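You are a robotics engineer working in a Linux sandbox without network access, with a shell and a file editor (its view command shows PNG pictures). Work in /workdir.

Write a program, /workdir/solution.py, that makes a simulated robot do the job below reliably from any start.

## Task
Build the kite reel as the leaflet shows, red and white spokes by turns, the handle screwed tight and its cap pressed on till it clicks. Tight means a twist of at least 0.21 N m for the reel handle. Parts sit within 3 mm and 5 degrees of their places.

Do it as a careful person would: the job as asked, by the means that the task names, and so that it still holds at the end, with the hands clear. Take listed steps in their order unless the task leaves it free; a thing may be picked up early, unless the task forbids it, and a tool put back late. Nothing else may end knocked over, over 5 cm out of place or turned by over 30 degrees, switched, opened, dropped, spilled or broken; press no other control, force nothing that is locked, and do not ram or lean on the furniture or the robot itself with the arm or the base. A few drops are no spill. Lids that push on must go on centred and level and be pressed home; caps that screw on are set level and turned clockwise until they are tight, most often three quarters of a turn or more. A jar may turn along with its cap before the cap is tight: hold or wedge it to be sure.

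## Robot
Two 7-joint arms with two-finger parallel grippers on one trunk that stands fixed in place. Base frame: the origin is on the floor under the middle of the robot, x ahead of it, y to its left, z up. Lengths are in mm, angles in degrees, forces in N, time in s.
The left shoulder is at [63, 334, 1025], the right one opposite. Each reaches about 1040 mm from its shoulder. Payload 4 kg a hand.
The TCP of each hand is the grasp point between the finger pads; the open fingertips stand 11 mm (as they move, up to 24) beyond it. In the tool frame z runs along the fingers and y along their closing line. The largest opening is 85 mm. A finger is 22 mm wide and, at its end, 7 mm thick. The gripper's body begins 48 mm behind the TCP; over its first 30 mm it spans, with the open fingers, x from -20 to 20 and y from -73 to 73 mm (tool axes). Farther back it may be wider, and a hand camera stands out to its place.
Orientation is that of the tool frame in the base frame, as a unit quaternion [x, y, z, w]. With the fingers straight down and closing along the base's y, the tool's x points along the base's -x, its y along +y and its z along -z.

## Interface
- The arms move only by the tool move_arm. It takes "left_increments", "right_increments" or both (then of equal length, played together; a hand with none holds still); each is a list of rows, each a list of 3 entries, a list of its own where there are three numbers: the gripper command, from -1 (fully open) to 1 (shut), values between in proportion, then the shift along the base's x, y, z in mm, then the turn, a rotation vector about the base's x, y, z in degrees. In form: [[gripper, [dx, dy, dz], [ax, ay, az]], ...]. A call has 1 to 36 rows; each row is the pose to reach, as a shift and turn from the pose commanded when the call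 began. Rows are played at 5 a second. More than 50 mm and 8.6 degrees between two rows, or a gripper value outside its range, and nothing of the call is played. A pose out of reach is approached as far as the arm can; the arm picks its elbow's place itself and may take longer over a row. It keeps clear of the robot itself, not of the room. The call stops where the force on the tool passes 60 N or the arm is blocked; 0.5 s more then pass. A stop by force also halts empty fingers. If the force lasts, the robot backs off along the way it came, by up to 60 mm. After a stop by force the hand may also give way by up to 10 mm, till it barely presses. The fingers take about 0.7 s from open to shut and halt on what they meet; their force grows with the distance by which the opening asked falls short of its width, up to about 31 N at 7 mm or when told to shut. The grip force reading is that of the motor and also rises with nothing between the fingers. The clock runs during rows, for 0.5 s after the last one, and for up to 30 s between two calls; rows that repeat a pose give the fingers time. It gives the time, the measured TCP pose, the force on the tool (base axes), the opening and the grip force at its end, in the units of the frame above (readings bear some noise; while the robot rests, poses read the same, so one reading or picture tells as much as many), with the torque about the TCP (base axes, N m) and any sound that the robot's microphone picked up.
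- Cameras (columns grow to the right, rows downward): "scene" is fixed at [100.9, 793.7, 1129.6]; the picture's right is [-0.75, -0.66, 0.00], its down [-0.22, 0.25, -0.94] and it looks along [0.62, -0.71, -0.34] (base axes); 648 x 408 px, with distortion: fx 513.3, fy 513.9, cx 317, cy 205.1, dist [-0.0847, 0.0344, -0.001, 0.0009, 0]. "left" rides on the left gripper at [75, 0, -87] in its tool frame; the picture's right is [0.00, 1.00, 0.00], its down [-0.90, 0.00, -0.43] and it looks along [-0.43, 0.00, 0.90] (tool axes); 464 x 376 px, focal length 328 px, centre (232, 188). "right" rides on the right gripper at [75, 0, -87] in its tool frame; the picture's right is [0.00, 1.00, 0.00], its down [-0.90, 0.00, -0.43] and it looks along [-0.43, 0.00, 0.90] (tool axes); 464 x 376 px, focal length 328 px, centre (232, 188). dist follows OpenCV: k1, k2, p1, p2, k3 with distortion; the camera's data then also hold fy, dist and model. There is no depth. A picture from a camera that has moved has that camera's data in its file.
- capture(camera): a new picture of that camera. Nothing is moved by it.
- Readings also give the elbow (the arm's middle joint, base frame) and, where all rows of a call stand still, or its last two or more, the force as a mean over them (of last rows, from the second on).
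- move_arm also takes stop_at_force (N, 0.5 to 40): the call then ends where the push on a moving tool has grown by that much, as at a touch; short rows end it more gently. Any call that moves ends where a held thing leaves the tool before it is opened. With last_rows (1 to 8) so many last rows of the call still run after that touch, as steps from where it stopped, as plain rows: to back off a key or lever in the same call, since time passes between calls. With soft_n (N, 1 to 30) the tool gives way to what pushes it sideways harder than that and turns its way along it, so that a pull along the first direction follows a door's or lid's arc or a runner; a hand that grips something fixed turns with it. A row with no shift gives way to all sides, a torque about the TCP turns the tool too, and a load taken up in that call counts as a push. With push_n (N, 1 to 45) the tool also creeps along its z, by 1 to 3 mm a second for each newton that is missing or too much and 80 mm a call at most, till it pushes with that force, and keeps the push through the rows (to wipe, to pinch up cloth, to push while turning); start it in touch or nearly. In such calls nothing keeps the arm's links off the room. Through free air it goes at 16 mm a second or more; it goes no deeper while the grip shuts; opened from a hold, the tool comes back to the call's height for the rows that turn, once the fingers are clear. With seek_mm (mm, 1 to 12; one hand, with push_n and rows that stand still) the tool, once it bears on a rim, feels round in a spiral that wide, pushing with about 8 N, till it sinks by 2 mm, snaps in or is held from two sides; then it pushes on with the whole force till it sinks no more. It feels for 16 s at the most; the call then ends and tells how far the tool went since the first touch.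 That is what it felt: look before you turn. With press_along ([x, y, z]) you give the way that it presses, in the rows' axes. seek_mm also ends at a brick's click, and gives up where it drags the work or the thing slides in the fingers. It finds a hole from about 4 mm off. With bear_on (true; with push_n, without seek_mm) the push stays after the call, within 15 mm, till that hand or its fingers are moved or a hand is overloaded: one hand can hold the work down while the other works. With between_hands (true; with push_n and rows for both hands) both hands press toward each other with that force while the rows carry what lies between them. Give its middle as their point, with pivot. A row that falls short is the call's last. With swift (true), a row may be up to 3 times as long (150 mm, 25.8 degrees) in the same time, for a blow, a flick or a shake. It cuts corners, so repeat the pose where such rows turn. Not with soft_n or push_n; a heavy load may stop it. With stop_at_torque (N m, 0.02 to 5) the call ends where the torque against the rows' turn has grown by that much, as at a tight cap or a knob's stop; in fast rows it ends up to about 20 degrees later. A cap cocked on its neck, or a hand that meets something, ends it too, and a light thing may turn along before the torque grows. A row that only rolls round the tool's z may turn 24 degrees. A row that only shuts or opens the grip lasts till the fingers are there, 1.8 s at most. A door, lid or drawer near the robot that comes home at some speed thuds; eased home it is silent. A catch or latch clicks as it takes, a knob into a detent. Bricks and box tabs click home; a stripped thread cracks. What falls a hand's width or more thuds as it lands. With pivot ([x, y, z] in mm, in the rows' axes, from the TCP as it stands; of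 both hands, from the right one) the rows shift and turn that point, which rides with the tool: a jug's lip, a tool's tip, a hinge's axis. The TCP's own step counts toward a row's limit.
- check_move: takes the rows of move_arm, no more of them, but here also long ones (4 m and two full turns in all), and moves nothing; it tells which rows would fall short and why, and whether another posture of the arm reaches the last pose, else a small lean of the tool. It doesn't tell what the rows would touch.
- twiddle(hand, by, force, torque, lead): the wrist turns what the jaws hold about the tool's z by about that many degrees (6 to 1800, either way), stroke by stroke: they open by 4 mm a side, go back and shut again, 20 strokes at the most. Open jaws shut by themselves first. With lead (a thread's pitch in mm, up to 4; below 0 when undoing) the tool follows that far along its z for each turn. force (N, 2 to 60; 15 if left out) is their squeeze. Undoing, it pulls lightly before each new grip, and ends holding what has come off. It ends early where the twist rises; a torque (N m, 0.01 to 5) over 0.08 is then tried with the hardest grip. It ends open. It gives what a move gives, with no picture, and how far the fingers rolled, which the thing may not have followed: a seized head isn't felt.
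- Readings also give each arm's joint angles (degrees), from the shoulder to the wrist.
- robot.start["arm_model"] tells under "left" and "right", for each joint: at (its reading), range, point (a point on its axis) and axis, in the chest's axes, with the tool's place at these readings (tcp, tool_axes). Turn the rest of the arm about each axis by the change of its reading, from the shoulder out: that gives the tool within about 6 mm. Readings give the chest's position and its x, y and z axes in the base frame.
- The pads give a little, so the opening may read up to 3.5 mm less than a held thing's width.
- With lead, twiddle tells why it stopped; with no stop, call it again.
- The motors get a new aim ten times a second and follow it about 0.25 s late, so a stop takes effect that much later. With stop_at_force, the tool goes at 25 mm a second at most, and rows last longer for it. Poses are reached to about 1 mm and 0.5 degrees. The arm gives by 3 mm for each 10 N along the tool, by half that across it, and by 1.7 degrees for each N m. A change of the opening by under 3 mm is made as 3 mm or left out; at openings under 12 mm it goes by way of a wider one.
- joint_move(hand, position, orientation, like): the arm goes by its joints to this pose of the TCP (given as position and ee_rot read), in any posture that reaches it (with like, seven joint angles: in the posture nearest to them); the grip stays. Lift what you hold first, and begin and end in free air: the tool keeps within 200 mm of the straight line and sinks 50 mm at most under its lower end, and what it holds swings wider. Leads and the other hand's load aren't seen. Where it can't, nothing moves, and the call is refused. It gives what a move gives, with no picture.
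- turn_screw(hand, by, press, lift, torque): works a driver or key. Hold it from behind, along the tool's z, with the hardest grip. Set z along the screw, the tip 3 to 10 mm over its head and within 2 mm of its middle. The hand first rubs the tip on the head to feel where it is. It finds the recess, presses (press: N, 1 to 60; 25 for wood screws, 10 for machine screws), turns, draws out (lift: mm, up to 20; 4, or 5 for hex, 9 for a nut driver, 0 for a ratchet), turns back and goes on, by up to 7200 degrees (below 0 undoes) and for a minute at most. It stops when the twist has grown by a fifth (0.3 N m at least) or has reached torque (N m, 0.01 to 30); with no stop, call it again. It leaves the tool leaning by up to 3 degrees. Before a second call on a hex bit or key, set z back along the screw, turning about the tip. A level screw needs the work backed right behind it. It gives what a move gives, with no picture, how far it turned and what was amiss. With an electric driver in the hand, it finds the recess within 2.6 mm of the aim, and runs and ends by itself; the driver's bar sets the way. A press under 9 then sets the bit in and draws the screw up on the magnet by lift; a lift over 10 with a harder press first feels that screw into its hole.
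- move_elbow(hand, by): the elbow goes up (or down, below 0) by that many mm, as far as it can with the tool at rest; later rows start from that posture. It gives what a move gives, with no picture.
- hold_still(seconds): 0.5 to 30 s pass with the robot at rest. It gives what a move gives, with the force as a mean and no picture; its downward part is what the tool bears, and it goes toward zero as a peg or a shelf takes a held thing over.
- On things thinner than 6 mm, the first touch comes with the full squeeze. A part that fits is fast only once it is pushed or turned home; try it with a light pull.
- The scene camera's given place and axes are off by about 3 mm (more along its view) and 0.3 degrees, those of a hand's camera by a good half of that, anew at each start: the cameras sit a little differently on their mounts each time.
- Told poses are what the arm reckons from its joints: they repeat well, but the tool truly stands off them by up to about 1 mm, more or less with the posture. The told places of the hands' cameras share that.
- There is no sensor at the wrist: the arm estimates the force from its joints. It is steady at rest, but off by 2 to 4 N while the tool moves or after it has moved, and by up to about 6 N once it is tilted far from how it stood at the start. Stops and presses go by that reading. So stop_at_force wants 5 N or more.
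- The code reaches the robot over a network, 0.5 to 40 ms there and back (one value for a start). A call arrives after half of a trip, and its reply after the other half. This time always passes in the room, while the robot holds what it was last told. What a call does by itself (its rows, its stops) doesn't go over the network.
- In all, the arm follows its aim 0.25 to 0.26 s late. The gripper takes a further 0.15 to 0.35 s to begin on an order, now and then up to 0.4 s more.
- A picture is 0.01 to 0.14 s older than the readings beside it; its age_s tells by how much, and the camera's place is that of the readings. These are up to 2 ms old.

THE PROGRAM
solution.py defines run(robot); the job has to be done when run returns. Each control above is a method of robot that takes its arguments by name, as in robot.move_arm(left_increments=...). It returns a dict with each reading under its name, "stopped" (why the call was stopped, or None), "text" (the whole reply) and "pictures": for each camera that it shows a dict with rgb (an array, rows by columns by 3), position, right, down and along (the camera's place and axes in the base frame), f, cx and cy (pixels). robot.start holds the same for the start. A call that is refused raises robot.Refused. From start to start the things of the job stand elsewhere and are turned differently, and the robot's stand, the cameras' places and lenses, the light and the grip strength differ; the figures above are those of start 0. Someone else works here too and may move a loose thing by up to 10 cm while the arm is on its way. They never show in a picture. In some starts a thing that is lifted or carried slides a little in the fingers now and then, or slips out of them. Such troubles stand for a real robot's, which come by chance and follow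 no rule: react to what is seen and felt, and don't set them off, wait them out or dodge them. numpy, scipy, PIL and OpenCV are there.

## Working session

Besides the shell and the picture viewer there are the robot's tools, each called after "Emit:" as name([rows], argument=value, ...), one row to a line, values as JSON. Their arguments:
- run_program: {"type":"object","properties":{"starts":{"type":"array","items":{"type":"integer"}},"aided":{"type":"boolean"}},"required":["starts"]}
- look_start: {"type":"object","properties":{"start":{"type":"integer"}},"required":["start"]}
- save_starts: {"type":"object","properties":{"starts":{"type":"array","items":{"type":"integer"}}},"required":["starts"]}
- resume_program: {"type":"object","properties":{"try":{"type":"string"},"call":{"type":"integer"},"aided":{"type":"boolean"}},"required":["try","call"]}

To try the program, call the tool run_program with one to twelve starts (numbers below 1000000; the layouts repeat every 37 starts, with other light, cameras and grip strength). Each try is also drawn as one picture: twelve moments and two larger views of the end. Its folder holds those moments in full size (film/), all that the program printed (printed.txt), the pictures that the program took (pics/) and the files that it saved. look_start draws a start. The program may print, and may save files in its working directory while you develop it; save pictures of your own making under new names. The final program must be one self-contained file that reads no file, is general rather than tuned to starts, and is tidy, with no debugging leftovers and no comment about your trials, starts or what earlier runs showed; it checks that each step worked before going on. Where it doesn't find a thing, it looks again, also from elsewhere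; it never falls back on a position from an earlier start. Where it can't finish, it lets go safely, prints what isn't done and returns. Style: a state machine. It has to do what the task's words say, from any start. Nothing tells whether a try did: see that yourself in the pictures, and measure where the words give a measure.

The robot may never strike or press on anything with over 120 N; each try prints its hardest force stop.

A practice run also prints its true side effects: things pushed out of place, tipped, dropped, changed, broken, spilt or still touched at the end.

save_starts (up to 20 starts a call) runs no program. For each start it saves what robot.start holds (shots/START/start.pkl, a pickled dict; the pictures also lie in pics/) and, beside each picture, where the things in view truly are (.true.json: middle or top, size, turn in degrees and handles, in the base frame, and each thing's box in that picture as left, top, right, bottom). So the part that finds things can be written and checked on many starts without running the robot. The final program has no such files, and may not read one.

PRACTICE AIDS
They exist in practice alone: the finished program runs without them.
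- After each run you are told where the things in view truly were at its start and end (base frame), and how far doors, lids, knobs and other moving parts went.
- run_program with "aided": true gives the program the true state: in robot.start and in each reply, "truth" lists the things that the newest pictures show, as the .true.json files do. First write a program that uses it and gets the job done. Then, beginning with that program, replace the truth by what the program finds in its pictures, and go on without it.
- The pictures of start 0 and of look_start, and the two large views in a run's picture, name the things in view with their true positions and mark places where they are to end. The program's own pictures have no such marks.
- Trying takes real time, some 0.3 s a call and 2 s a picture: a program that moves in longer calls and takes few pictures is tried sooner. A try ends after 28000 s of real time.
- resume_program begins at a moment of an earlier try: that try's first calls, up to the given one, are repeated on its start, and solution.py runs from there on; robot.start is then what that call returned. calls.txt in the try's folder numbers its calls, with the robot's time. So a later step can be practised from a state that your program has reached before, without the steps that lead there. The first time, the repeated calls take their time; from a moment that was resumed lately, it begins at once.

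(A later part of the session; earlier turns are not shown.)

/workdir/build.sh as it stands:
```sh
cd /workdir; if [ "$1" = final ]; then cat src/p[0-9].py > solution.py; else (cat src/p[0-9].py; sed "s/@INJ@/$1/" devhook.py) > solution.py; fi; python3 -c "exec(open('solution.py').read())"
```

```bash
cd /workdir && sed -n 1,94p src/p1.py; sed -n 150,318p src/p1.py
```

```text
"""Builds the kite reel: hub, spokes, drilled disc, bearing, collar, handle and cap.

Every part is a turned shape that is found and measured by fitting its outline to the
pictures of the hand cameras. The left hand assembles. The right hand passes it what lies
too far off and holds the reel while the handle is tightened. Units: mm, degrees, N.
"""
import collections
import functools
import itertools
import re

import cv2
import numpy as np
from scipy.sparse import csr_matrix
from scipy.sparse.csgraph import dijkstra
from scipy.spatial import KDTree
from scipy.spatial.transform import Rotation

UP = np.array([0.0, 0.0, 1.0])


# ---------------------------------------------------------------- geometry

def unit(v):
    return v / np.maximum(np.linalg.norm(v, axis=-1, keepdims=True), 1e-9)


def turn(vector):
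    """The rotation matrix of a rotation vector."""
    return Rotation.from_rotvec(vector, degrees=True).as_matrix()


OVER = turn([180, 0, 0])


def turn_of(matrix):
    return Rotation.from_matrix(matrix).as_rotvec(degrees=True)


def turn_onto(a, b):
    """The least rotation that takes direction a to direction b."""
    normal = np.cross(a, b)
    if np.linalg.norm(normal) < 1e-9:
        normal = np.cross(a, [0.6, 0.8, 0.0]) * 1e-9
    return turn(unit(normal) * angle_between(a, b))


def angle_between(a, b):
    return np.degrees(np.arctan2(np.linalg.norm(np.cross(a, b)), np.dot(a, b)))


def heading(angle):
    return np.array([np.cos(np.radians(angle)), np.sin(np.radians(angle)), 0.0])


def bearing_of(v):
    return np.degrees(np.arctan2(v[1], v[0]))


def wrap(angle, period=360.0):
    return (angle + period / 2) % period - period / 2


def flat_distance(a, b):
    return float(np.hypot(a[0] - b[0], a[1] - b[1]))


class Pose:
    """A place p and axes R (as columns)."""

    def __init__(self, p, R=np.eye(3)):
        self.p, self.R = np.array(p, float), np.array(R, float)

    def __mul__(self, other):
        return Pose(self.out(other.p), self.R @ other.R)

    def inverse(self):
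        return Pose(-self.p @ self.R, self.R.T)

    def out(self, points):
        return np.asarray(points, float) @ self.R.T + self.p

    def into(self, points):
        return (points - self.p) @ self.R

    def moved(self, shift):
        return Pose(self.p + shift, self.R)

    def turned(self, rotation, about):
        return Pose(about + rotation @ (self.p - about), rotation @ self.R)

    @property
    def axis(self):
        return self.R[:, 2]
    def outline(self, eye, spacing, holes=True):
        """Points and tangents of the edges that an eye at this place could see."""
        points, tangents = [], []
        eye_radius, eye_angle = np.hypot(eye[0], eye[1]), np.arctan2(eye[1], eye[0])
        for i, ((radius, height), run) in enumerate(zip(self.corners, self.runs)):
            normal = self.normals[i]
            if radius > 0:
                count = int(np.clip(2 * np.pi * radius / spacing, 12, 90))
                angles = np.arange(count) * 2 * np.pi / count
                outward = eye_radius * np.cos(angles - eye_angle) - radius
                before, after = (n[0] * outward + n[1] * (eye[2] - height) > 0
                                 for n in (self.normals[i - 1], normal))
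                angles = angles[(before | after) if self.creases[i] else (before != after)]
                points.append(ring(radius, height, angles))
                tangents.append(ring(1.0, 0.0, angles + np.pi / 2))
            if normal[0] > 0.1:
                lean = normal[1] * (eye[2] - height) / normal[0]
                cosine = (radius - lean) / max(eye_radius, 1e-6)
                count = int(np.linalg.norm(run) / spacing + 0.5)
                if abs(cosine) < 1 and count:
                    share = (np.arange(count) + 0.5) / count
                    for angle in eye_angle + np.arccos(cosine) * np.array([-1, 1]):
                        points.append(ring(radius + run[0] * share, height + run[1] * share, angle))
                        tangents.append(np.tile(unit(ring(run[0], run[1], angle)), (count, 1)))
        if self.holes and holes:
            radius, height = self.holes
            angles = np.arange(12) * np.pi / 6
            for hole in range(6):
                points.append(ring(radius, height, angles) + SPOKE_CIRCLE * heading(60 * hole))
                tangents.append(ring(1.0, 0.0, angles + np.pi / 2))
        return np.concatenate(points), np.concatenate(tangents)


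def disc_face(height):
    return [(0, 0, 'blue'), (84.9, 0, 'blue'), (84.7, height, 'blue'), (79.3, height, 'white'),
            (75.8, height, 'blue'), (47.3, height, 'white'), (43.8, height, 'blue'),
            (39.3, height, 'red'), (35.8, height, 'blue')]


def spoke_shape(colour):
    return Shape(colour + ' spoke', [
        (0, 0, 'wood'), (4.9, 0, 'wood'), (4.9, 10.3, colour), (8.9, 10.3, colour),
        (8.9, 75.6, colour), (4.9, 75.6, 'wood'), (4.9, 84.5, 'wood'), (0, 84.5, None)],
        grip=(18, 64, 13), two_way=True)


SPOKE_CIRCLE = 62.0
SHOULDER = (8.9, 80.6)
BASE = Shape('disc with axle', [
    *disc_face(15), (4.9, 15, 'steel'), (4.9, 137, 'steel'), (0, 137, None)],
    grip=(10, 94, 5), holes=(5.5, 15))
DISC = Shape('drilled disc', [
    *disc_face(12), (21.8, 12, 'blue'), (21.8, 25.5, 'blue'), (16, 25.5, 'blue'),
    (16, 22.6, 'blue'), (5.3, 22.6, 'bore'), (0, 22.6, None)], grip=(43, 20, 16.5), holes=(5.8, 12))
HUB = Shape('hub', [
    (0, 0, 'dark'), (5.3, 0, 'wood'), (15.6, 0, 'wood'), (15.6, 65.3, 'wood'), (5.3, 65.3, 'dark'),
    (0, 65.3, None)], grip=(32, 54, 16), two_way=True)
SPOKES = RED_SPOKE, WHITE_SPOKE = spoke_shape('red'), spoke_shape('white')
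BEARING = Shape('ball bearing', [
    (5.1, 0, 'steel'), (8.2, 0, 'seal'), (12.3, 0, 'steel'), (14.6, 0, 'steel'),
    (14.6, 9, 'steel'), (12.3, 9, 'seal'), (8.2, 9, 'steel'), (5.1, 9, 'bore')],
    grip=(29, 5, 20), two_way=True)
COLLAR = Shape('brass collar', [
    (5.2, 0, 'brass'), (10.6, 0, 'brass'), (10.6, 12, 'brass'), (5.2, 12, 'bore')],
    grip=(21, 6, 20), two_way=True)
HANDLE = Shape('handle', [
    (0, 15, 'bore'), (5, 15, 'bore'), (5, 0, 'brass'), (13.3, 0, 'brass'), (13.3, 17.1, 'brown'),
    (15.5, 24.4, 'brown'), (15.9, 84.5, 'brown'), (14.5, 89.9, 'brown'), (10.1, 89.9, 'wood'),
    (10.1, 96.5, 'wood'), (8.6, 99, 'wood'), (0, 99, None)], grip=(32, 67, 12))
CAP = Shape('cap', [
    (0, 0, 'dark'), (10, 0, 'red'), (15.8, 0, 'red'), (15.9, 12.6, 'red'), (12, 14.5, 'red'),
    (7, 16.1, 'red'), (0, 17, None)], grip=(32, 6, 19.5))


class Thing:
    """A part and what is known of where it is. Once fitted it has a seat on the reel."""

    def __init__(self, shape, pose=None):
        self.shape, self.pose = shape, pose
        self.seat = None
        self.last_seen = None
        self.views = []
        self.bad_grips = []
        self.dead_ends = []
        self.false_finds = []

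    @property
    def middle(self):
        return self.pose.out(self.shape.middle)

    @property
    def skin(self):
        return self.pose.out(self.shape.skin)

    @property
    def lean(self):
        return angle_between(self.pose.axis, UP)

    @property
    def hull(self):
        """The skin with its upper faces a little sunk, as a fingertip may come close to those."""
        return self.skin - UP * 2.2 * (self.shape.skin_normals @ self.pose.R[2] > 0.95)[:, None]

    def lose(self):
        self.last_seen, self.pose, self.seat = self.middle, None, None

    def refute(self):
        """A closer look has shown that the thing is not there."""
        self.false_finds.append(self.middle)
        self.lose()

    def distances(self, points):
        """How far the points lie outside the cylinder that encloses the thing."""
        local = self.pose.into(points) - self.shape.middle
        beyond = np.stack([np.hypot(local[..., 0], local[..., 1]) - self.shape.radius,
                           np.abs(local[..., 2]) - self.shape.height / 2], -1)
        return np.linalg.norm(np.maximum(beyond, 0), axis=-1) + np.minimum(beyond.max(-1), 0)

    def overlaps(self, other):
        inner = self.middle + 0.7 * (self.skin - self.middle)
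        return other.shape.contains(other.pose.into(inner)).mean() > 0.1


def unhidden(eye, points, things):
    """Which points are not hidden from the eye by these things."""
    steps = np.concatenate([np.geomspace(0.8, 20, 12), np.arange(25, 170, 5.0)])
    seen = np.ones(len(points), bool)
    towards = unit(eye - points)
    for thing in things:
        offset = thing.middle - points
        aside = (offset ** 2).sum(1) - (offset * towards).sum(1) ** 2
        near = seen & (aside < thing.shape.size ** 2)
        if near.any():
            rays = points[near, None] + towards[near, None] * steps[:, None]
            seen[near] = ~thing.shape.contains(thing.pose.into(rays)).any(1)
    return seen


CAMERA = np.array([75.0, 0.0, -87.0])


def tool_axes(yaw, tilt=0.0):
    """Fingers down, the camera on the side of this yaw, the fingers swung toward it by tilt."""
    return turn([0, 0, yaw]) @ turn([0, -tilt, 0]) @ OVER


def finger_length(gap):
    return 24 - 13 * (gap / 85) ** 2.5


def hand_boxes(gap):
    """The hand as boxes (lowest and highest corner) in the tool frame, for y above 0."""
    inner, tip = gap / 2, finger_length(gap)
    return np.array([
        [[-11, inner, tip - 38], [11, inner + 7, tip]],
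        [[-14, inner + 1, -50], [14, inner + 16, tip - 33]],
        [[-12, inner + 8, -60], [12, inner + 29, tip - 42]],
        [[-12, inner + 8, -78], [12, max(54, inner + 31), tip - 56]],
        [[-20, 0, -78], [20, max(64, inner + 31), -48]],
        [[-52, 0, -140], [42, 64, -78]],
        [[40, 0, -125], [102, 26, -72]],
        [[-52, 0, -330], [48, 48, -140]]], float)


def box_distances(points, boxes):
    """How far each point (tool frame) lies outside each box; below 0 inside."""
    mirrored = np.stack([points[..., 0], np.abs(points[..., 1]), points[..., 2]], -1)[..., None, :]
    beyond = np.maximum(boxes[:, 0] - mirrored, mirrored - boxes[:, 1])
    return np.linalg.norm(np.maximum(beyond, 0), axis=-1) + np.minimum(beyond.max(-1), 0)
```

```bash
cd /workdir && cat src/p2.py; sh build.sh final; python3 -m pyflakes solution.py 2>&1 | head; awk 'length>104{print FILENAME": "FNR": "length}' solution.py
```

```text
# ---------------------------------------------------------------- pictures

def lookup(image, pixels):
    """The image's values at these (column, row) places, which come as a 2-D array."""
    pixels = pixels.astype(np.float32)
    return cv2.remap(image, pixels[..., 0], pixels[..., 1], cv2.INTER_LINEAR,
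                     borderMode=cv2.BORDER_REPLICATE)


class View:
    """A picture from a hand's camera, with where the camera and the fingers stood."""

    def __init__(self, picture, side, tool, gap, mount_error):
        axes = np.array([picture[key] for key in ('right', 'down', 'along')], float).T
        self.told = Pose(picture['position'], Rotation.from_matrix(axes).as_matrix())
        self.camera = self.told * mount_error
        self.side, self.tool, self.gap = side, tool, gap
        self.focal = picture['f']
        self.centre = np.array([picture['cx'], picture['cy']]) - 0.5
        self.rgb = cv2.GaussianBlur(np.asarray(picture['rgb'], np.float32), (0, 0), 0.8)
        self.rgb *= float(np.clip(150 / (np.percentile(self.rgb.max(2), 90) + 1), 1, 3))
        self.limit = np.array(self.rgb.shape[1::-1]) - 1
        light = cv2.GaussianBlur(self.rgb.mean(2), (0, 0), 3)[..., None] + 25
        self.slopes = [cv2.Sobel(self.rgb, cv2.CV_32F, dx, 1 - dx) / (8 * light) for dx in (1, 0)]

    def balance(self, gains):
        """Scales red, green and blue; what is at the camera's limit stays there."""
        self.rgb = np.where(self.rgb > 240, self.rgb, np.minimum(self.rgb * np.float32(gains), 240))
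        return self

    def project(self, points, camera=None):
        local = (camera or self.camera).into(points)
        return self.centre + self.focal * local[..., :2] / np.maximum(local[..., 2:], 1.0)

    def scale(self, point):
        """Millimetres per pixel at this point."""
        return max(self.camera.into(point)[2], 30.0) / self.focal

    def frames(self, pixels, margin=3):
        return ((pixels > margin) & (pixels < self.limit - margin)).all(-1)

    def past_fingers(self, points):
        """Which points lie in the picture and are not hidden by the fingers."""
        seen = self.frames(self.project(points))
        start, run = self.tool.into(points), (self.camera.p - points) @ self.tool.R
        for (low, high), side in itertools.product(hand_boxes(self.gap)[:5], (1, -1)):
            mirror = np.array([1, side, 1])
            ends = (np.array([low, high])[:, None] - start * mirror) / (run * mirror + 1e-9)
            seen &= np.maximum(ends.min(0).max(1), 0.0) > np.minimum(ends.max(0).min(1), 1.0)
        return seen

    def sees(self, points, things):
        seen = self.past_fingers(points)
        seen[seen] = unhidden(self.camera.p, points[seen], things)
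        return seen

    def outline(self, thing, others=(), spacing=4.0, holes=True, whole=False):
        """The thing's visible edges (whole: all that it does not hide itself): points in its
        own frame, and normals in the picture."""
        points, tangents = thing.shape.outline(
            thing.pose.into(self.camera.p), spacing * self.scale(thing.middle), holes)
        screens = [thing] + [other for other in others if other is not thing]
        placed = thing.pose.out(points)
        seen = unhidden(self.camera.p, placed, screens) if whole else self.sees(placed, screens)
        points, tangents = points[seen], tangents[seen]
        along = unit(self.project(thing.pose.out(points + 0.1 * tangents))
                     - self.project(thing.pose.out(points)))
        return points, along[:, ::-1] * [1, -1]

    def edge_peaks(self, pixels, normals, reach):
        """Offsets along each normal, and the strength of the edge that peaks at each."""
        steps = np.arange(-reach - 0.5, reach + 0.6, 0.5)
        track = pixels[:, None] + steps[:, None] * normals[:, None]
        by_column, by_row = (lookup(slope, track) for slope in self.slopes)
        nx, ny = normals[:, 0, None, None], normals[:, 1, None, None]
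        across = np.linalg.norm(by_column * nx + by_row * ny, axis=-1)
        along = np.linalg.norm(by_column * ny - by_row * nx, axis=-1)
        smooth = cv2.GaussianBlur(across, (5, 1), 1.0)
        before, here, after = smooth[:, :-2], smooth[:, 1:-1], smooth[:, 2:]
        peak = (here > before) & (here >= after)
        offsets = steps[1:-1] + peak * 0.25 * (after - before) / np.maximum(
            2 * here - before - after, 1e-9)
        return offsets, peak * edge_strength(across, along)[:, 1:-1]

    def open_pixels(self):
        """Which pixels show something other than the fingers."""
        columns, rows = np.meshgrid(np.arange(self.limit[0] + 1), np.arange(self.limit[1] + 1))
        rays = (np.stack([columns, rows], -1)[::2, ::2] - self.centre) / self.focal
        far = self.camera.out(300 * np.dstack([rays, np.ones(rays.shape[:2])]))
        seen = self.past_fingers(far.reshape(-1, 3)).reshape(rays.shape[:2])
        return seen[rows // 2, columns // 2]

    def edge_maps(self, slack):
        """For each of eight directions, the strongest edge within slack pixels of each pixel."""
        maps = []
        for angle in np.arange(8) * np.pi / 8:
            across, along = (np.linalg.norm(self.slopes[0] * np.cos(a) + self.slopes[1] * np.sin(a),
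                                            axis=-1) for a in (angle, angle + np.pi / 2))
            maps.append(self.widen(edge_strength(across, along), slack, 0.3))
        return np.array(maps)

    def widen(self, image, slack, unseen):
        image = cv2.dilate(image.astype(np.float32), np.ones((2 * slack + 1,) * 2, np.uint8))
        return np.where(self.open_pixels, image, np.float32(unseen))

    def cells(self, points):
        """Row and column of the pixel nearest to each point."""
        pixels = np.clip(self.project(points) + 0.5, 0, self.limit).astype(int)
        return pixels[..., 1], pixels[..., 0]


def likeness(rgb, paint):
    """From 0 to 1: how well these colours go with the paint. A channel that is at its limit
    may stand for a brighter colour than it shows."""
    def above(value, low, high):
        return np.clip((value - low) / (high - low), 0, 1)

    logs = np.log(rgb + 8)
    red, yellow, light = logs[..., 0] - logs[..., 1], logs[..., 1] - logs[..., 2], rgb.mean(-1)
    full_red, full_green, full_blue = np.moveaxis(above(rgb, 240, 250), -1, 0)
    glare = 0.85 * full_red * full_green
    grey = above(np.abs(red), 0.35, 0.15) * above(np.abs(yellow), 0.42, 0.25)
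    warm = above(red, -0.05, 0.05) * above(yellow, 0.1, 0.25)
    if paint == 'blue':
        return np.maximum(above(yellow, 0.0, -0.15), 0.6 * full_blue)
    if paint == 'red':
        red = red + 0.2 * full_red * (1 - full_green)
        return above(red - np.maximum(yellow, 0), 0.05, 0.3) * above(red, 0.25, 0.4)
    if paint == 'white':
        return np.maximum(grey, 0.4 * warm) * above(light, 15, 40)
    if paint == 'steel':
        return np.maximum(grey, 0.3)
    if paint == 'seal':
        return grey * above(light, 190, 150)
    if paint == 'dark':
        return above(light, 110, 60)
    if paint == 'brass':
        return np.maximum.reduce([warm * above(yellow - red, 0.4, 0.7), above(light, 185, 210),
                                  warm * (0.3 + 0.4 * above(light, 45, 25))])
    if paint == 'brown':
        return above(red, 0.3, 0.48) * above(red - yellow, 0.5, 0.25) * above(light, 140, 105)
    return np.maximum(warm * above(red - yellow, 0.4, 0.1) * above(light, 12, 30), glare)


def edge_strength(across, along):
    """From 0 to 1: how surely these slopes across and along a line show an edge on it."""
    slope = np.maximum(across - 1.5 * along, 0) ** 2
    return slope / (slope + 0.04 ** 2)


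def fit_edges(views, things, others, place, spread, reach=4.0, holes=True):
    """The parameters x that lay the things' outlines on the edges in the views. place(x, view)
    gives the things' motion and the camera's pose; spread is how far x may stray from 0."""
    spread = np.asarray(spread, float)
    x = np.zeros(len(spread))
    for width in (reach / 2, max(reach / 4, 1.0), 0.7):
        slopes, offsets, strengths = [], [], []
        for view in views:
            motion, camera = place(x, view)
            models = [Thing(thing.shape, motion * thing.pose) for thing in things]
            outlines = [view.outline(model, [*models, *others], holes=holes) for model in models]
            points = np.concatenate([thing.pose.out(outline[0])
                                     for thing, outline in zip(things, outlines)])
            normals = np.concatenate([outline[1] for outline in outlines])
            if len(points) < 8:
                continue
            pixels = view.project(motion.out(points), camera)
            nudged = [place(x + 0.01 * step, view) for step in np.eye(len(x))]
            slopes.append(np.stack([((view.project(m.out(points), c) - pixels) * normals).sum(1)
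                                    for m, c in nudged], 1) / 0.01)
            offset, strength = view.edge_peaks(pixels, normals, reach)
            offsets.append(offset)
            strengths.append(strength)
        if not slopes:
            break
        slopes, offsets, strengths = map(np.concatenate, (slopes, offsets, strengths))
        step = np.zeros(len(x))
        for _ in range(8):
            misses = offsets - (slopes @ step)[:, None]
            votes = strengths * np.exp(-0.5 * (misses / width) ** 2)
            votes /= votes.sum(1, keepdims=True) + 0.3
            weighted = slopes.T * votes.sum(1) / 2
            step = np.linalg.solve(weighted @ slopes + np.diag(spread ** -2),
                                   slopes.T @ (votes * offsets).sum(1) / 2 - x / spread ** 2)
        x += step
    return x


def nudge(x, about):
    """The motion that turns by x[3:] about a point and shifts by x[:3]."""
    return Pose([0, 0, 0]).turned(turn(x[3:6]), about).moved(x[:3])


def fit_motion(views, things, others, spread, reach=4.0, holes=True):
    """The small motion of the things, all together, that fits the views best."""
    def place(x, view):
        return nudge(x, things[0].middle), view.camera

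    return nudge(fit_edges(views, things, others, place, spread, reach, holes), things[0].middle)


def fit_pose(views, thing, others, spread, reach=4.0, holes=True):
    return fit_motion(views, [thing], others, spread, reach, holes) * thing.pose


def judge(views, thing, others, by_colour=True):
    """From 0 to 1: how well the views bear out that the thing is where it is said to be."""
    shape = thing.shape
    edges, cores, colours = [np.zeros(12)], [np.zeros(4)], {}
    for view in views:
        points, normals = view.outline(thing, others, holes=False)
        if len(points) == 0:
            continue
        edges.append(view.edge_peaks(view.project(thing.pose.out(points)), normals, 1.5)[1].max(1))
        cores.append(edges[-1][np.hypot(points[:, 0], points[:, 1]) < 25])
        towards = unit(thing.pose.into(view.camera.p) - shape.skin)
        seen = (shape.skin_normals * towards).sum(1) > 0.35
        seen[seen] = view.sees(thing.skin[seen], [thing, *others])
        for paint in set(shape.skin_paints[seen]):
            cells = view.cells(thing.skin[seen & (shape.skin_paints == paint)])
            colours.setdefault(paint, []).extend(likeness(view.rgb[cells], paint))
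    if not colours:
        return 0.0
    colour = np.average([np.log(np.mean(c) + 0.1) for c in colours.values()],
                        weights=[min(len(c), 30) for c in colours.values()])
    edge = 0.7 * np.concatenate(edges).mean() + 0.3 * np.concatenate(cores).mean()
    return float(edge * np.exp(by_colour * colour))


def stands_out(views, thing, others):
    """From 0 to 1: how well a lying thing differs from its surroundings on the weakest of its
    four sides. Seams and joints, which are mere lines, do not."""
    sides, steps = [], []
    for view in views:
        points, normals = view.outline(thing, others, holes=False)
        if len(points) == 0:
            continue
        pixels, middle = view.project(thing.pose.out(points)), view.project(thing.middle)
        along = unit(view.project(thing.middle + thing.pose.axis) - middle)
        ahead, aside = ((pixels - middle) @ way > 0 for way in (along, along[::-1] * [1, -1]))
        sides.extend(np.where(np.abs(normals @ along) > 0.6, ahead, 2 + aside))
        logs = np.log(lookup(view.rgb, pixels[:, None] + normals[:, None] * [[-3], [3]]) + 20)
        step = ((logs[:, 0] - logs[:, 1]) ** 2).sum(1)
        steps.extend(step / (step + 0.2 ** 2))
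    means = (np.bincount(sides, steps, 4) + 1) / (np.bincount(sides, None, 4) + 2) if sides else [0]
    return min(min(means) / 0.55, 1.0)


def sweep(view, shape, attitudes, step, level, middle=None, radius=np.inf):
    """Scores and poses of the places in the view that look most like the shape resting on this
    level in one of these attitudes."""
    middle = view.camera.p if middle is None else middle
    span = np.arange(-min(radius, 330), min(radius, 330), step)
    grid = np.stack(np.meshgrid(middle[0] + span, middle[1] + span, [level]), -1).reshape(-1, 3)
    grid = grid[view.open_pixels[view.cells(grid + UP * 10)]
                | view.open_pixels[view.cells(grid + UP * shape.height)]]
    if len(grid) == 0:
        return []
    slack = max(1, int(0.5 * step / view.scale(grid.mean(0)) + 0.3))
    edge_maps = view.edge_maps(slack)
    paint_maps = {paint: view.widen(likeness(view.rgb, paint), slack, 0.45)
                  for paint in set(shape.skin_paints)}
    found = []
    for attitude in attitudes:
        rest = resting_pose(shape, attitude, np.zeros(3))
        skin = rest.out(shape.skin)
        upper = (shape.skin_normals @ attitude[2] > 0.7) & (skin[:, 2] > 3)
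        places, colour = grid, np.ones(len(grid))
        for paint in sorted(set(shape.skin_paints[upper])):
            points = skin[upper & (shape.skin_paints == paint)]
            points = points[np.linspace(0, len(points) - 1, 7).astype(int)]
            match = paint_maps[paint][view.cells(places[:, None] + points)].mean(1)
            keep = match > 0.48
            places, colour = places[keep], (colour * match)[keep]
        tiles = np.floor(places[:, :2] / 70) @ [1, 1000]
        for tile in np.unique(tiles):
            inside = places[tiles == tile]
            model = Thing(shape, rest.moved(inside.mean(0)))
            points, normals = view.outline(model, spacing=5.0, holes=False, whole=True)
            directions = np.round(np.arctan2(normals[:, 1], normals[:, 0]) * 8 / np.pi).astype(int)
            cells = view.cells(inside[:, None] + rest.out(points))
            scores = edge_maps[(directions % 8, *cells)].mean(1) * colour[tiles == tile] ** 0.5
            for _ in range(2):
                best = inside[scores.argmax()]
                found.append((scores.max(), rest.moved(best)))
                scores = scores * (np.linalg.norm(inside - best, axis=1) > 20)
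    return found


def resting_pose(shape, attitude, spot):
    """The shape in this attitude with its middle above the spot and its lowest point at it."""
    upright = attitude[2, 2]
    lowest = (shape.corners[:, 1] * upright
              - shape.corners[:, 0] * np.sqrt(max(1 - upright ** 2, 0))).min()
    return Pose(spot - attitude @ shape.middle * [1, 1, 0] - UP * lowest, attitude)


def fit_spin(views, disc, others, filled=()):
    """The disc's pose, turned so that its holes, and the spokes in the filled ones, lie on
    those in the views. Of turns that fit equally well it takes the least."""
    radii, heights = np.array([SHOULDER if hole in filled else disc.shape.holes
                               for hole in range(6)]).T
    spins = np.arange(-30, 30, 1.0)
    centres = ring(SPOKE_CIRCLE, heights, np.radians(spins[:, None] + np.arange(0, 360, 60)))
    points = disc.pose.out(centres[:, :, None] + ring(radii[:, None], 0.0, np.arange(10) * np.pi / 5))
    scores = -0.01 * np.minimum(np.abs(spins), 3)
    for view in views:
        pixels = view.project(points)
        normals = unit(pixels - view.project(disc.pose.out(centres))[:, :, None])
        strengths = view.edge_peaks(pixels.reshape(-1, 2), normals.reshape(-1, 2), 1.5)[1].max(1)
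        strengths[~view.sees(points.reshape(-1, 3), others)] = 0.15
        scores += strengths.reshape(len(spins), -1).mean(1)
    return disc.pose * Pose([0, 0, 0], turn([0, 0, spins[scores.argmax()]]))
python3.13: No module named pyflakes
solution.py: 1149: 106
solution.py: 1838: 105
solution.py: 2036: 105
solution.py: 2104: 105
```

```bash
cd /workdir && for n in 1149 1838 2036 2104; do sed -n ${n}p solution.py; done; sh build.sh && python3 mock.py 3 2>&1 | cut -c1-200 && rm -rf src_046 && cp -r src src_046
```

```text
            model.pose = place(fit_edges([view], [model], [], place, spread, reach), view)[0] * model.pose
        arms = sorted((self.left, self.right), key=lambda arm: flat_distance(arm.shoulder, thing.middle))
            loose = [thing for thing in self.bench.things if thing.shape is shape and thing.seat is None]
        miss = self.seat_miss(handle, Pose(UP * SEATS[HANDLE]), view, np.arange(THREAD_LENGTH + 1), 0.15)
the kite reel is built
3 t=474 cpu=16 [638. 120. 744.] l:disc(25) r:handle(28)[ 92. -48.  21.  78.] r>[60. 54. 88. 43.] rhold98[60. 56. 67. 67.] r:cap(0) r>[77. -0. 50. 32.]
```

Emit:
run_program(starts=[255,256,257,258,259,260,261,262,263,264,265,266])

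```text
start 255: the program ran to its end; ended at 1224 s after 726 calls; force stops 0; side effects: none; picture: runs/046_start255/film.png
truly, at the start (base frame, mm): reel disc with axle middle [702.0, 109.0, 813.0], turned -157.0 degrees; reel hub middle [706.0, 306.0, 776.0], turned 35.0 degrees; drilled reel disc middle [683.0, -131.0, 757.0], turned -91.0 degrees; ball bearing middle [595.0, 423.0, 748.0], turned -116.0 degrees; brass collar middle [547.0, 413.0, 750.0], turned -107.0 degrees; red spoke middle [647.0, 487.0, 787.0], turned -89.0 degrees; white spoke middle [647.0, 439.0, 787.0], turned -89.0 degrees; red spoke middle [648.0, 295.0, 787.0], turned -89.0 degrees; white spoke middle [648.0, 391.0, 787.0], turned -89.0 degrees; red spoke middle [648.0, 343.0, 787.0], turned -89.0 degrees; white spoke middle [649.0, 247.0, 787.0], turned -89.0 degrees; reel handle middle [661.0, -269.0, 760.0], turned 97.0 degrees; handle cap middle [546.0, -286.0, 752.0], turned -121.0 degrees; reel parts board middle [685.0, 113.0, 745.0], turned -89.0 degrees
truly, at the end (base frame, mm): reel disc with axle middle [645.0, 138.0, 813.0], turned 62.0 degrees; reel hub middle [646.0, 137.0, 791.0], turned -124.0 degrees; drilled reel disc middle [645.0, 137.0, 837.0], turned 122.0 degrees; ball bearing middle [645.0, 137.0, 851.0], turned 66.0 degrees; brass collar middle [645.0, 137.0, 862.0], turned 73.0 degrees; red spoke middle [613.0, 191.0, 791.0], turned -179.0 degrees; white spoke middle [583.0, 136.0, 791.0], turned 91.0 degrees; red spoke middle [615.0, 83.0, 791.0], turned 151.0 degrees; white spoke middle [675.0, 192.0, 791.0], turned 62.0 degrees; red spoke middle [707.0, 140.0, 791.0], turned 62.0 degrees; white spoke middle [677.0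, 85.0, 791.0], turned 91.0 degrees; reel handle middle [645.0, 138.0, 917.0], turned 170.0 degrees; handle cap middle [645.0, 138.0, 966.0], turned -92.0 degrees
truly, parts that move: meter cupboard door turns from 0 (shut) to 105 (open) degrees: 0 at the start, 0 to 0 on the way, 0 at the end
red spoke has slid to fingertips; red spoke was not where it had been seen; red spoke was not found; red spoke could not be brought into reach; drilled disc slipped out of left hand; cap has not clicked home x2; kite reel is built; end #726 t=1224 real=2707

start 256: the program ran to its end; ended at 891 s after 528 calls; force stops 0; side effects: none; picture: runs/046_start256/film.png
truly, at the start (base frame, mm): reel disc with axle middle [638.0, 120.0, 813.0], turned -90.0 degrees; reel hub middle [531.0, 333.0, 776.0], turned -95.0 degrees; drilled reel disc middle [709.0, -82.0, 757.0], turned 166.0 degrees; ball bearing middle [581.0, 364.0, 748.0], turned -176.0 degrees; brass collar middle [547.0, 432.0, 750.0], turned -168.0 degrees; red spoke middle [653.0, 495.0, 787.0], turned -90.0 degrees; white spoke middle [653.0, 447.0, 787.0], turned -90.0 degrees; red spoke middle [653.0, 303.0, 787.0], turned -90.0 degrees; white spoke middle [653.0, 399.0, 787.0], turned -90.0 degrees; red spoke middle [653.0, 351.0, 787.0], turned -90.0 degrees; white spoke middle [653.0, 255.0, 787.0], turned -90.0 degrees; reel handle middle [617.0, -244.0, 760.0], turned -144.0 degrees; handle cap middle [534.0, -251.0, 752.0], turned -71.0 degrees; reel parts board middle [688.0, 120.0, 745.0], turned -90.0 degrees
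truly, at the end (base frame, mm): reel disc with axle middle [652.0, 125.0, 813.0], turned 118.0 degrees; reel hub middle [652.0, 125.0, 791.0], turned 104.0 degrees; drilled reel disc middle [652.0, 125.0, 837.0], turned -2.0 degrees; ball bearing middle [652.0, 125.0, 851.0], turned 14.0 degrees; brass collar middle [652.0, 125.0, 862.0], turned 12.0 degrees; red spoke middle [685.0, 177.0, 791.0], turned 58.0 degrees; white spoke middle [624.0, 180.0, 791.0], turned 58.0 degrees; red spoke middle [590.0, 128.0, 791.0], turned 148.0 degrees; white spoke middle [714.0, 122.0, 791.0], turned 58.0 degrees; red spoke middle [681.0, 70.0, 791.0], turned 44.0 degrees; white spoke middle [619.0, 72.0, 791.0], turned 103.0 degrees; reel handle middle [652.0, 125.0, 917.0], turned 37.0 degrees; handle cap middle [652.0, 125.0, 966.0], turned -43.0 degrees
red spoke slipped out of left hand; drilled disc slipped out of left hand x2; cap has not clicked home x2; kite reel is built; end #528 t=891 real=2020

start 257: the program ran to its end; ended at 809 s after 484 calls; force stops 0; side effects: none; picture: runs/046_start257/film.png
truly, at the start (base frame, mm): reel disc with axle middle [699.0, 144.0, 813.0], turned -178.0 degrees; reel hub middle [692.0, 318.0, 776.0], turned 0.0 degrees; drilled reel disc middle [623.0, -104.0, 757.0], turned -10.0 degrees; ball bearing middle [567.0, 337.0, 748.0], turned -150.0 degrees; brass collar middle [608.0, 432.0, 750.0], turned 79.0 degrees; red spoke middle [653.0, 495.0, 787.0], turned -90.0 degrees; white spoke middle [653.0, 447.0, 787.0], turned -90.0 degrees; red spoke middle [653.0, 303.0, 787.0], turned -90.0 degrees; white spoke middle [653.0, 399.0, 787.0], turned -90.0 degrees; red spoke middle [653.0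, 351.0, 787.0], turned -90.0 degrees; white spoke middle [653.0, 255.0, 787.0], turned -90.0 degrees; reel handle middle [689.0, -443.0, 751.0], turned -85.0 degrees; handle cap middle [575.0, -271.0, 752.0], turned -171.0 degrees; reel parts board middle [688.0, 120.0, 745.0], turned -90.0 degrees
truly, at the end (base frame, mm): reel disc with axle middle [637.0, 136.0, 813.0], turned 45.0 degrees; reel hub middle [637.0, 137.0, 791.0], turned -152.0 degrees; drilled reel disc middle [637.0, 136.0, 837.0], turned -135.0 degrees; ball bearing middle [637.0, 136.0, 851.0], turned 60.0 degrees; brass collar middle [637.0, 137.0, 862.0], turned -58.0 degrees; red spoke middle [621.0, 196.0, 791.0], turned 105.0 degrees; white spoke middle [577.0, 152.0, 791.0], turned 90.0 degrees; red spoke middle [593.0, 92.0, 791.0], turned 165.0 degrees; white spoke middle [681.0, 181.0, 791.0], turned 61.0 degrees; red spoke middle [697.0, 121.0, 791.0], turned 76.0 degrees; white spoke middle [653.0, 77.0, 791.0], turned 165.0 degrees; reel handle middle [637.0, 136.0, 917.0], turned -8.0 degrees; handle cap middle [637.0, 136.0, 966.0], turned 175.0 degrees
handle has slid to fingertips; cap has not clicked home x2; kite reel is built; end #484 t=809 real=1900

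start 258: the program ran to its end; ended at 856 s after 522 calls; force stops 0; side effects: none; picture: runs/046_start258/film.png
truly, at the start (base frame, mm): reel disc with axle middle [638.0, 120.0, 813.0], turned -90.0 degrees; reel hub middle [531.0, 281.0, 776.0], turned 0.0 degrees; drilled reel disc middle [685.0, -129.0, 757.0], turned 92.0 degrees; ball bearing middle [553.0, 336.0, 748.0], turned 17.0 degrees; brass collar middle [598.0, 380.0, 750.0], turned 82.0 degrees; red spoke middle [653.0, 495.0, 787.0], turned -90.0 degrees; white spoke middle [653.0, 447.0, 787.0], turned -90.0 degrees; red spoke middle [653.0, 303.0, 787.0], turned -90.0 degrees; white spoke middle [653.0, 399.0, 787.0], turned -90.0 degrees; red spoke middle [653.0, 351.0, 787.0], turned -90.0 degrees; white spoke middle [653.0, 255.0, 787.0], turned -90.0 degrees; reel handle middle [682.0, -278.0, 760.0], turned 157.0 degrees; handle cap middle [613.0, -279.0, 752.0], turned -123.0 degrees; reel parts board middle [688.0, 120.0, 745.0], turned -90.0 degrees
truly, at the end (base frame, mm): reel disc with axle middle [647.0, 128.0, 813.0], turned 121.0 degrees; reel hub middle [647.0, 128.0, 791.0], turned -164.0 degrees; drilled reel disc middle [648.0, 127.0, 837.0], turned -59.0 degrees; ball bearing middle [648.0, 128.0, 851.0], turned -146.0 degrees; brass collar middle [648.0, 128.0, 862.0], turned -74.0 degrees; red spoke middle [678.0, 182.0, 791.0], turned 61.0 degrees; white spoke middle [616.0, 181.0, 791.0], turned 61.0 degrees; red spoke middle [586.0, 127.0, 791.0], turned 151.0 degrees; white spoke middle [709.0, 128.0, 791.0], turned 61.0 degrees; red spoke middle [679.0, 75.0, 791.0], turned 31.0 degrees; white spoke middle [617.0, 74.0, 791.0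], turned 121.0 degrees; reel handle middle [647.0, 128.0, 917.0], turned -105.0 degrees; handle cap middle [647.0, 128.0, 966.0], turned -110.0 degrees
handle was not where it had been seen; handle slipped out of right hand; cap has not clicked home x2; kite reel is built; end #522 t=856 real=2013

start 259: the program ran to its end; ended at 731 s after 439 calls; force stops 0; side effects: none; picture: runs/046_start259/film.png
truly, at the start (base frame, mm): reel disc with axle middle [633.0, 148.0, 813.0], turned 1.0 degrees; reel hub middle [524.0, 453.0, 776.0], turned 42.0 degrees; drilled reel disc middle [623.0, -40.0, 757.0], turned -88.0 degrees; ball bearing middle [532.0, 353.0, 748.0], turned 68.0 degrees; brass collar middle [568.0, 435.0, 750.0], turned -90.0 degrees; red spoke middle [653.0, 495.0, 787.0], turned -90.0 degrees; white spoke middle [653.0, 447.0, 787.0], turned -90.0 degrees; red spoke middle [653.0, 303.0, 787.0], turned -90.0 degrees; white spoke middle [653.0, 399.0, 787.0], turned -90.0 degrees; red spoke middle [653.0, 351.0, 787.0], turned -90.0 degrees; white spoke middle [653.0, 255.0, 787.0], turned -90.0 degrees; reel handle middle [581.0, -284.0, 760.0], turned 90.0 degrees; handle cap middle [548.0, -234.0, 752.0], turned -179.0 degrees; reel parts board middle [688.0, 120.0, 745.0], turned -90.0 degrees
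truly, at the end (base frame, mm): reel disc with axle middle [635.0, 138.0, 813.0], turned -155.0 degrees; reel hub middle [635.0, 138.0, 791.0], turned -140.0 degrees; drilled reel disc middle [635.0, 138.0, 837.0], turned 146.0 degrees; ball bearing middle [635.0, 138.0, 851.0], turned -103.0 degrees; red spoke middle [640.0, 200.0, 791.0], turned 86.0 degrees; white spoke middle [584.0, 173.0, 791.0], turned 71.0 degrees; red spoke middle [579.0, 111.0, 791.0], turned 146.0 degrees; white spoke middle [691.0, 164.0, 791.0], turned 55.0 degrees; red spoke middle [686.0, 103.0, 791.0], turned 56.0 degrees; white spoke middle [630.0, 76.0, 791.0], turned 145.0 degrees; reel handle middle [635.0, 138.0, 917.0], turned 121.0 degrees; handle cap middle [635.0, 138.0, 966.0], turned -153.0 degrees
cap has not clicked home x2; kite reel is built; end #439 t=731 real=1773

start 260: the program ran to its end; ended at 771 s after 446 calls; force stops 0; side effects: none; picture: runs/046_start260/film.png
truly, at the start (base frame, mm): reel disc with axle middle [638.0, 118.0, 813.0], turned -90.0 degrees; reel hub middle [529.0, 249.0, 776.0], turned -34.0 degrees; drilled reel disc middle [703.0, -100.0, 757.0], turned -94.0 degrees; ball bearing middle [615.0, 415.0, 748.0], turned 161.0 degrees; brass collar middle [551.0, 363.0, 750.0], turned -103.0 degrees; red spoke middle [656.0, 493.0, 787.0], turned -90.0 degrees; white spoke middle [656.0, 445.0, 787.0], turned -90.0 degrees; red spoke middle [655.0, 301.0, 787.0], turned -90.0 degrees; white spoke middle [655.0, 397.0, 787.0], turned -90.0 degrees; red spoke middle [655.0, 349.0, 787.0], turned -90.0 degrees; white spoke middle [654.0, 253.0, 787.0], turned -90.0 degrees; reel handle middle [695.0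, -271.0, 760.0], turned 47.0 degrees; handle cap middle [626.0, -301.0, 752.0], turned 87.0 degrees; reel parts board middle [688.0, 118.0, 745.0], turned -90.0 degrees
truly, at the end (base frame, mm): reel disc with axle middle [643.0, 131.0, 813.0], turned 118.0 degrees; reel hub middle [643.0, 130.0, 791.0], turned 176.0 degrees; drilled reel disc middle [643.0, 131.0, 837.0], turned 118.0 degrees; ball bearing middle [643.0, 131.0, 851.0], turned -8.0 degrees; brass collar middle [643.0, 130.0, 862.0], turned 90.0 degrees; red spoke middle [614.0, 186.0, 791.0], turned 28.0 degrees; white spoke middle [581.0, 133.0, 791.0], turned 87.0 degrees; red spoke middle [609.0, 78.0, 791.0], turned 146.0 degrees; white spoke middle [676.0, 183.0, 791.0], turned 58.0 degrees; red spoke middle [705.0, 129.0, 791.0], turned 57.0 degrees; white spoke middle [672.0, 76.0, 791.0], turned 72.0 degrees; reel handle middle [643.0, 131.0, 917.0], turned 168.0 degrees; handle cap middle [643.0, 131.0, 966.0], turned 115.0 degrees
cap has not clicked home x2; kite reel is built; end #446 t=771 real=1821

start 261: the program ran to its end; ended at 772 s after 456 calls; force stops 0; side effects: none; picture: runs/046_start261/film.png
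truly, at the start (base frame, mm): reel disc with axle middle [638.0, 119.0, 813.0], turned -88.0 degrees; reel hub middle [524.0, 256.0, 776.0], turned 62.0 degrees; drilled reel disc middle [639.0, -86.0, 757.0], turned -71.0 degrees; ball bearing middle [547.0, 388.0, 748.0], turned 101.0 degrees; brass collar middle [560.0, 432.0, 750.0], turned -88.0 degrees; red spoke middle [644.0, 494.0, 787.0], turned -88.0 degrees; white spoke middle [645.0, 446.0, 787.0], turned -88.0 degrees; red spoke middle [649.0, 303.0, 787.0], turned -88.0 degrees; white spoke middle [646.0, 398.0, 787.0], turned -88.0 degrees; red spoke middle [647.0, 350.0, 787.0], turned -88.0 degrees; white spoke middle [650.0, 255.0, 787.0], turned -88.0 degrees; reel handle middle [669.0, -317.0, 759.0], turned -86.0 degrees; handle cap middle [560.0, -271.0, 752.0], turned -158.0 degrees; reel parts board middle [688.0, 121.0, 745.0], turned -88.0 degrees
truly, at the end (base frame, mm): reel disc with axle middle [645.0, 128.0, 813.0], turned 120.0 degrees; reel hub middle [645.0, 127.0, 791.0], turned -85.0 degrees; drilled reel disc middle [645.0, 128.0, 837.0], turned 180.0 degrees; ball bearing middle [645.0, 128.0, 851.0], turned -110.0 degrees; brass collar middle [645.0, 128.0, 862.0], turned 90.0 degrees; red spoke middle [676.0, 182.0, 791.0], turned 60.0 degrees; white spoke middle [615.0, 181.0, 791.0], turned 60.0 degrees; red spoke middle [584.0, 127.0, 791.0], turned 135.0 degrees; white spoke middle [708.0, 128.0, 791.0], turned 60.0 degrees; red spoke middle [677.0, 74.0, 791.0], turned 31.0 degrees; white spoke middle [615.0, 74.0, 791.0], turned 120.0 degrees; reel handle middle [645.0, 128.0, 917.0], turned 108.0 degrees; handle cap middle [645.0, 128.0, 966.0], turned -147.0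 degrees
cap has not clicked home x2; kite reel is built; end #456 t=772 real=1835

start 262: the program ran to its end; ended at 829 s after 498 calls; force stops 0; side effects: none; picture: runs/046_start262/film.png
truly, at the start (base frame, mm): reel disc with axle middle [638.0, 120.0, 813.0], turned -90.0 degrees; reel hub middle [521.0, 255.0, 776.0], turned -47.0 degrees; drilled reel disc middle [743.0, -116.0, 757.0], turned 161.0 degrees; ball bearing middle [534.0, 337.0, 748.0], turned 167.0 degrees; brass collar middle [582.0, 382.0, 750.0], turned -146.0 degrees; red spoke middle [653.0, 495.0, 787.0], turned -90.0 degrees; white spoke middle [653.0, 447.0, 787.0], turned -90.0 degrees; red spoke middle [653.0, 303.0, 787.0], turned -90.0 degrees; white spoke middle [653.0, 399.0, 787.0], turned -90.0 degrees; red spoke middle [653.0, 351.0, 787.0], turned -90.0 degrees; white spoke middle [653.0, 255.0, 787.0], turned -90.0 degrees; reel handle middle [721.0, -268.0, 760.0], turned 159.0 degrees; handle cap middle [624.0, -288.0, 752.0], turned -57.0 degrees; reel parts board middle [688.0, 120.0, 745.0], turned -90.0 degrees
truly, at the end (base frame, mm): reel disc with axle middle [647.0, 129.0, 813.0], turned 113.0 degrees; reel hub middle [648.0, 129.0, 791.0], turned 150.0 degrees; drilled reel disc middle [648.0, 129.0, 837.0], turned 54.0 degrees; ball bearing middle [648.0, 129.0, 851.0], turned -4.0 degrees; brass collar middle [647.0, 129.0, 862.0], turned 41.0 degrees; red spoke middle [685.0, 178.0, 791.0], turned 54.0 degrees; white spoke middle [623.0, 186.0, 791.0], turned 53.0 degrees; red spoke middle [586.0, 136.0, 791.0], turned 143.0 degrees; white spoke middle [709.0, 121.0, 791.0], turned 53.0 degrees; red spoke middle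 [672.0, 72.0, 791.0], turned 23.0 degrees; white spoke middle [610.0, 80.0, 791.0], turned 113.0 degrees; reel handle middle [647.0, 129.0, 917.0], turned 177.0 degrees; handle cap middle [647.0, 129.0, 966.0], turned -48.0 degrees
cap has not clicked home x2; kite reel is built; end #498 t=829 real=1944

start 263: the program ran to its end; ended at 735 s after 436 calls; force stops 0; side effects: none; picture: runs/046_start263/film.png
truly, at the start (base frame, mm): reel disc with axle middle [647.0, 116.0, 813.0], turned -89.0 degrees; reel hub middle [744.0, 341.0, 776.0], turned -130.0 degrees; drilled reel disc middle [725.0, -107.0, 757.0], turned -143.0 degrees; ball bearing middle [555.0, 344.0, 748.0], turned -46.0 degrees; brass collar middle [574.0, 430.0, 750.0], turned -89.0 degrees; red spoke middle [658.0, 491.0, 787.0], turned -89.0 degrees; white spoke middle [659.0, 443.0, 787.0], turned -89.0 degrees; red spoke middle [660.0, 299.0, 787.0], turned -89.0 degrees; white spoke middle [659.0, 395.0, 787.0], turned -89.0 degrees; red spoke middle [660.0, 347.0, 787.0], turned -89.0 degrees; white spoke middle [661.0, 251.0, 787.0], turned -89.0 degrees; reel handle middle [618.0, -276.0, 760.0], turned 125.0 degrees; handle cap middle [575.0, -220.0, 752.0], turned -89.0 degrees
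truly, at the end (base frame, mm): reel disc with axle middle [650.0, 123.0, 813.0], turned -101.0 degrees; reel hub middle [651.0, 123.0, 791.0], turned -162.0 degrees; drilled reel disc middle [650.0, 123.0, 837.0], turned -100.0 degrees; ball bearing middle [650.0, 123.0, 851.0], turned -73.0 degrees; brass collar middle [650.0, 123.0, 862.0], turned -131.0 degrees; red spoke middle [592.0, 103.0, 791.0], turned -161.0 degrees; white spoke middle [639.0, 62.0, 791.0], turned -160.0 degrees; red spoke middle [698.0, 83.0, 791.0], turned -71.0 degrees; white spoke middle [604.0, 164.0, 791.0], turned -161.0 degrees; red spoke middle [662.0, 184.0, 791.0], turned 168.0 degrees; white spoke middle [709.0, 143.0, 791.0], turned -102.0 degrees; reel handle middle [650.0, 123.0, 917.0], turned -57.0 degrees; handle cap middle [650.0, 123.0, 966.0], turned -69.0 degrees
cap has not clicked home x2; kite reel is built; end #436 t=735 real=2098

start 264: the program ran to its end; ended at 892 s after 529 calls; force stops 0; side effects: none; picture: runs/046_start264/film.png
truly, at the start (base frame, mm): reel disc with axle middle [645.0, 114.0, 813.0], turned -89.0 degrees; reel hub middle [726.0, 386.0, 776.0], turned 53.0 degrees; drilled reel disc middle [613.0, -88.0, 757.0], turned -173.0 degrees; ball bearing middle [530.0, 390.0, 748.0], turned 76.0 degrees; brass collar middle [605.0, 427.0, 750.0], turned 148.0 degrees; red spoke middle [653.0, 489.0, 787.0], turned -89.0 degrees; white spoke middle [654.0, 441.0, 787.0], turned -89.0 degrees; red spoke middle [657.0, 297.0, 787.0], turned -89.0 degrees; white spoke middle [655.0, 393.0, 787.0], turned -89.0 degrees; red spoke middle [656.0, 345.0, 787.0], turned -89.0 degrees; white spoke middle [657.0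, 249.0, 787.0], turned -89.0 degrees; reel handle middle [750.0, -261.0, 760.0], turned -179.0 degrees; handle cap middle [620.0, -327.0, 749.0], turned -144.0 degrees
truly, at the end (base frame, mm): reel disc with axle middle [630.0, 123.0, 813.0], turned 114.0 degrees; reel hub middle [630.0, 123.0, 791.0], turned -124.0 degrees; drilled reel disc middle [630.0, 124.0, 837.0], turned 54.0 degrees; ball bearing middle [630.0, 123.0, 851.0], turned -96.0 degrees; brass collar middle [629.0, 123.0, 862.0], turned -39.0 degrees; red spoke middle [666.0, 173.0, 791.0], turned 54.0 degrees; white spoke middle [605.0, 180.0, 791.0], turned 54.0 degrees; red spoke middle [569.0, 130.0, 791.0], turned 144.0 degrees; white spoke middle [692.0, 117.0, 791.0], turned 54.0 degrees; red spoke middle [655.0, 66.0, 791.0], turned 113.0 degrees; white spoke middle [594.0, 73.0, 791.0], turned 114.0 degrees; reel handle middle [630.0, 123.0, 917.0], turned 36.0 degrees; handle cap middle [630.0, 123.0, 966.0], turned -45.0 degrees
reel is not to be seen; cap has not clicked home x2; kite reel is built; end #529 t=892 real=2107

start 265: the program ran to its end; ended at 795 s after 474 calls; force stops 0; side effects: none; picture: runs/046_start265/film.png
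truly, at the start (base frame, mm): reel disc with axle middle [696.0, 121.0, 813.0], turned -91.0 degrees; reel hub middle [550.0, 214.0, 776.0], turned 20.0 degrees; drilled reel disc middle [590.0, -98.0, 757.0], turned 1.0 degrees; ball bearing middle [612.0, 385.0, 748.0], turned 81.0 degrees; brass collar middle [617.0, 433.0, 750.0], turned -171.0 degrees; red spoke middle [658.0, 495.0, 787.0], turned -91.0 degrees; white spoke middle [657.0, 447.0, 787.0], turned -91.0 degrees; red spoke middle [654.0, 303.0, 787.0], turned -91.0 degrees; white spoke middle [656.0, 399.0, 787.0], turned -91.0 degrees; red spoke middle [655.0, 351.0, 787.0], turned -91.0 degrees; white spoke middle [653.0, 255.0, 787.0], turned -91.0 degrees; reel handle middle [643.0, -264.0, 760.0], turned -17.0 degrees; handle cap middle [526.0, -305.0, 752.0], turned -158.0 degrees; reel parts board middle [685.0, 119.0, 745.0], turned -91.0 degrees
truly, at the end (base frame, mm): reel disc with axle middle [632.0, 129.0, 813.0], turned 119.0 degrees; reel hub middle [631.0, 129.0, 791.0], turned -122.0 degrees; drilled reel disc middle [632.0, 130.0, 837.0], turned -120.0 degrees; ball bearing middle [632.0, 129.0, 851.0], turned -83.0 degrees; brass collar middle [632.0, 130.0, 862.0], turned 23.0 degrees; red spoke middle [601.0, 183.0, 791.0], turned 29.0 degrees; white spoke middle [570.0, 130.0, 791.0], turned 89.0 degrees; red spoke middle [601.0, 76.0, 791.0], turned 149.0 degrees; white spoke middle [663.0, 183.0, 791.0], turned 59.0 degrees; red spoke middle [694.0, 129.0, 791.0], turned 60.0 degrees; white spoke middle [662.0, 76.0, 791.0], turned 74.0 degrees; reel handle middle [632.0, 129.0, 917.0], turned 164.0 degrees; handle cap middle [632.0, 129.0, 966.0], turned 159.0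 degrees
cap slipped out of right hand; cap has not clicked home x2; kite reel is built; end #474 t=795 real=1864

start 266: the program ran to its end; ended at 773 s after 460 calls; force stops 0; side effects: none; picture: runs/046_start266/film.png
truly, at the start (base frame, mm): reel disc with axle middle [638.0, 120.0, 813.0], turned -90.0 degrees; reel hub middle [597.0, 244.0, 776.0], turned -107.0 degrees; drilled reel disc middle [578.0, -105.0, 757.0], turned 72.0 degrees; ball bearing middle [592.0, 337.0, 748.0], turned -35.0 degrees; brass collar middle [575.0, 400.0, 750.0], turned 166.0 degrees; red spoke middle [653.0, 495.0, 787.0], turned -90.0 degrees; white spoke middle [653.0, 447.0, 787.0], turned -90.0 degrees; red spoke middle [653.0, 303.0, 787.0], turned -90.0 degrees; white spoke middle [653.0, 399.0, 787.0], turned -90.0 degrees; red spoke middle [653.0, 351.0, 787.0], turned -90.0 degrees; white spoke middle [653.0, 255.0, 787.0], turned -90.0 degrees; reel handle middle [638.0, -251.0, 760.0], turned 56.0 degrees; handle cap middle [588.0, -243.0, 752.0], turned -166.0 degrees
truly, at the end (base frame, mm): reel disc with axle middle [646.0, 116.0, 813.0], turned 125.0 degrees; reel hub middle [646.0, 117.0, 791.0], turned 111.0 degrees; drilled reel disc middle [646.0, 116.0, 837.0], turned -55.0 degrees; ball bearing middle [646.0, 116.0, 851.0], turned 168.0 degrees; brass collar middle [646.0, 117.0, 862.0], turned 6.0 degrees; red spoke middle [673.0, 172.0, 791.0], turned 65.0 degrees; white spoke middle [611.0, 167.0, 791.0], turned 65.0 degrees; red spoke middle [585.0, 111.0, 791.0], turned 155.0 degrees; white spoke middle [708.0, 122.0, 791.0], turned 65.0 degrees; red spoke middle [682.0, 66.0, 791.0], turned 35.0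 degrees; white spoke middle [620.0, 60.0, 791.0], turned 126.0 degrees; reel handle middle [646.0, 116.0, 917.0], turned 141.0 degrees; handle cap middle [646.0, 116.0, 966.0], turned -154.0 degrees
cap has not clicked home x2; kite reel is built; end #460 t=773 real=1970
```

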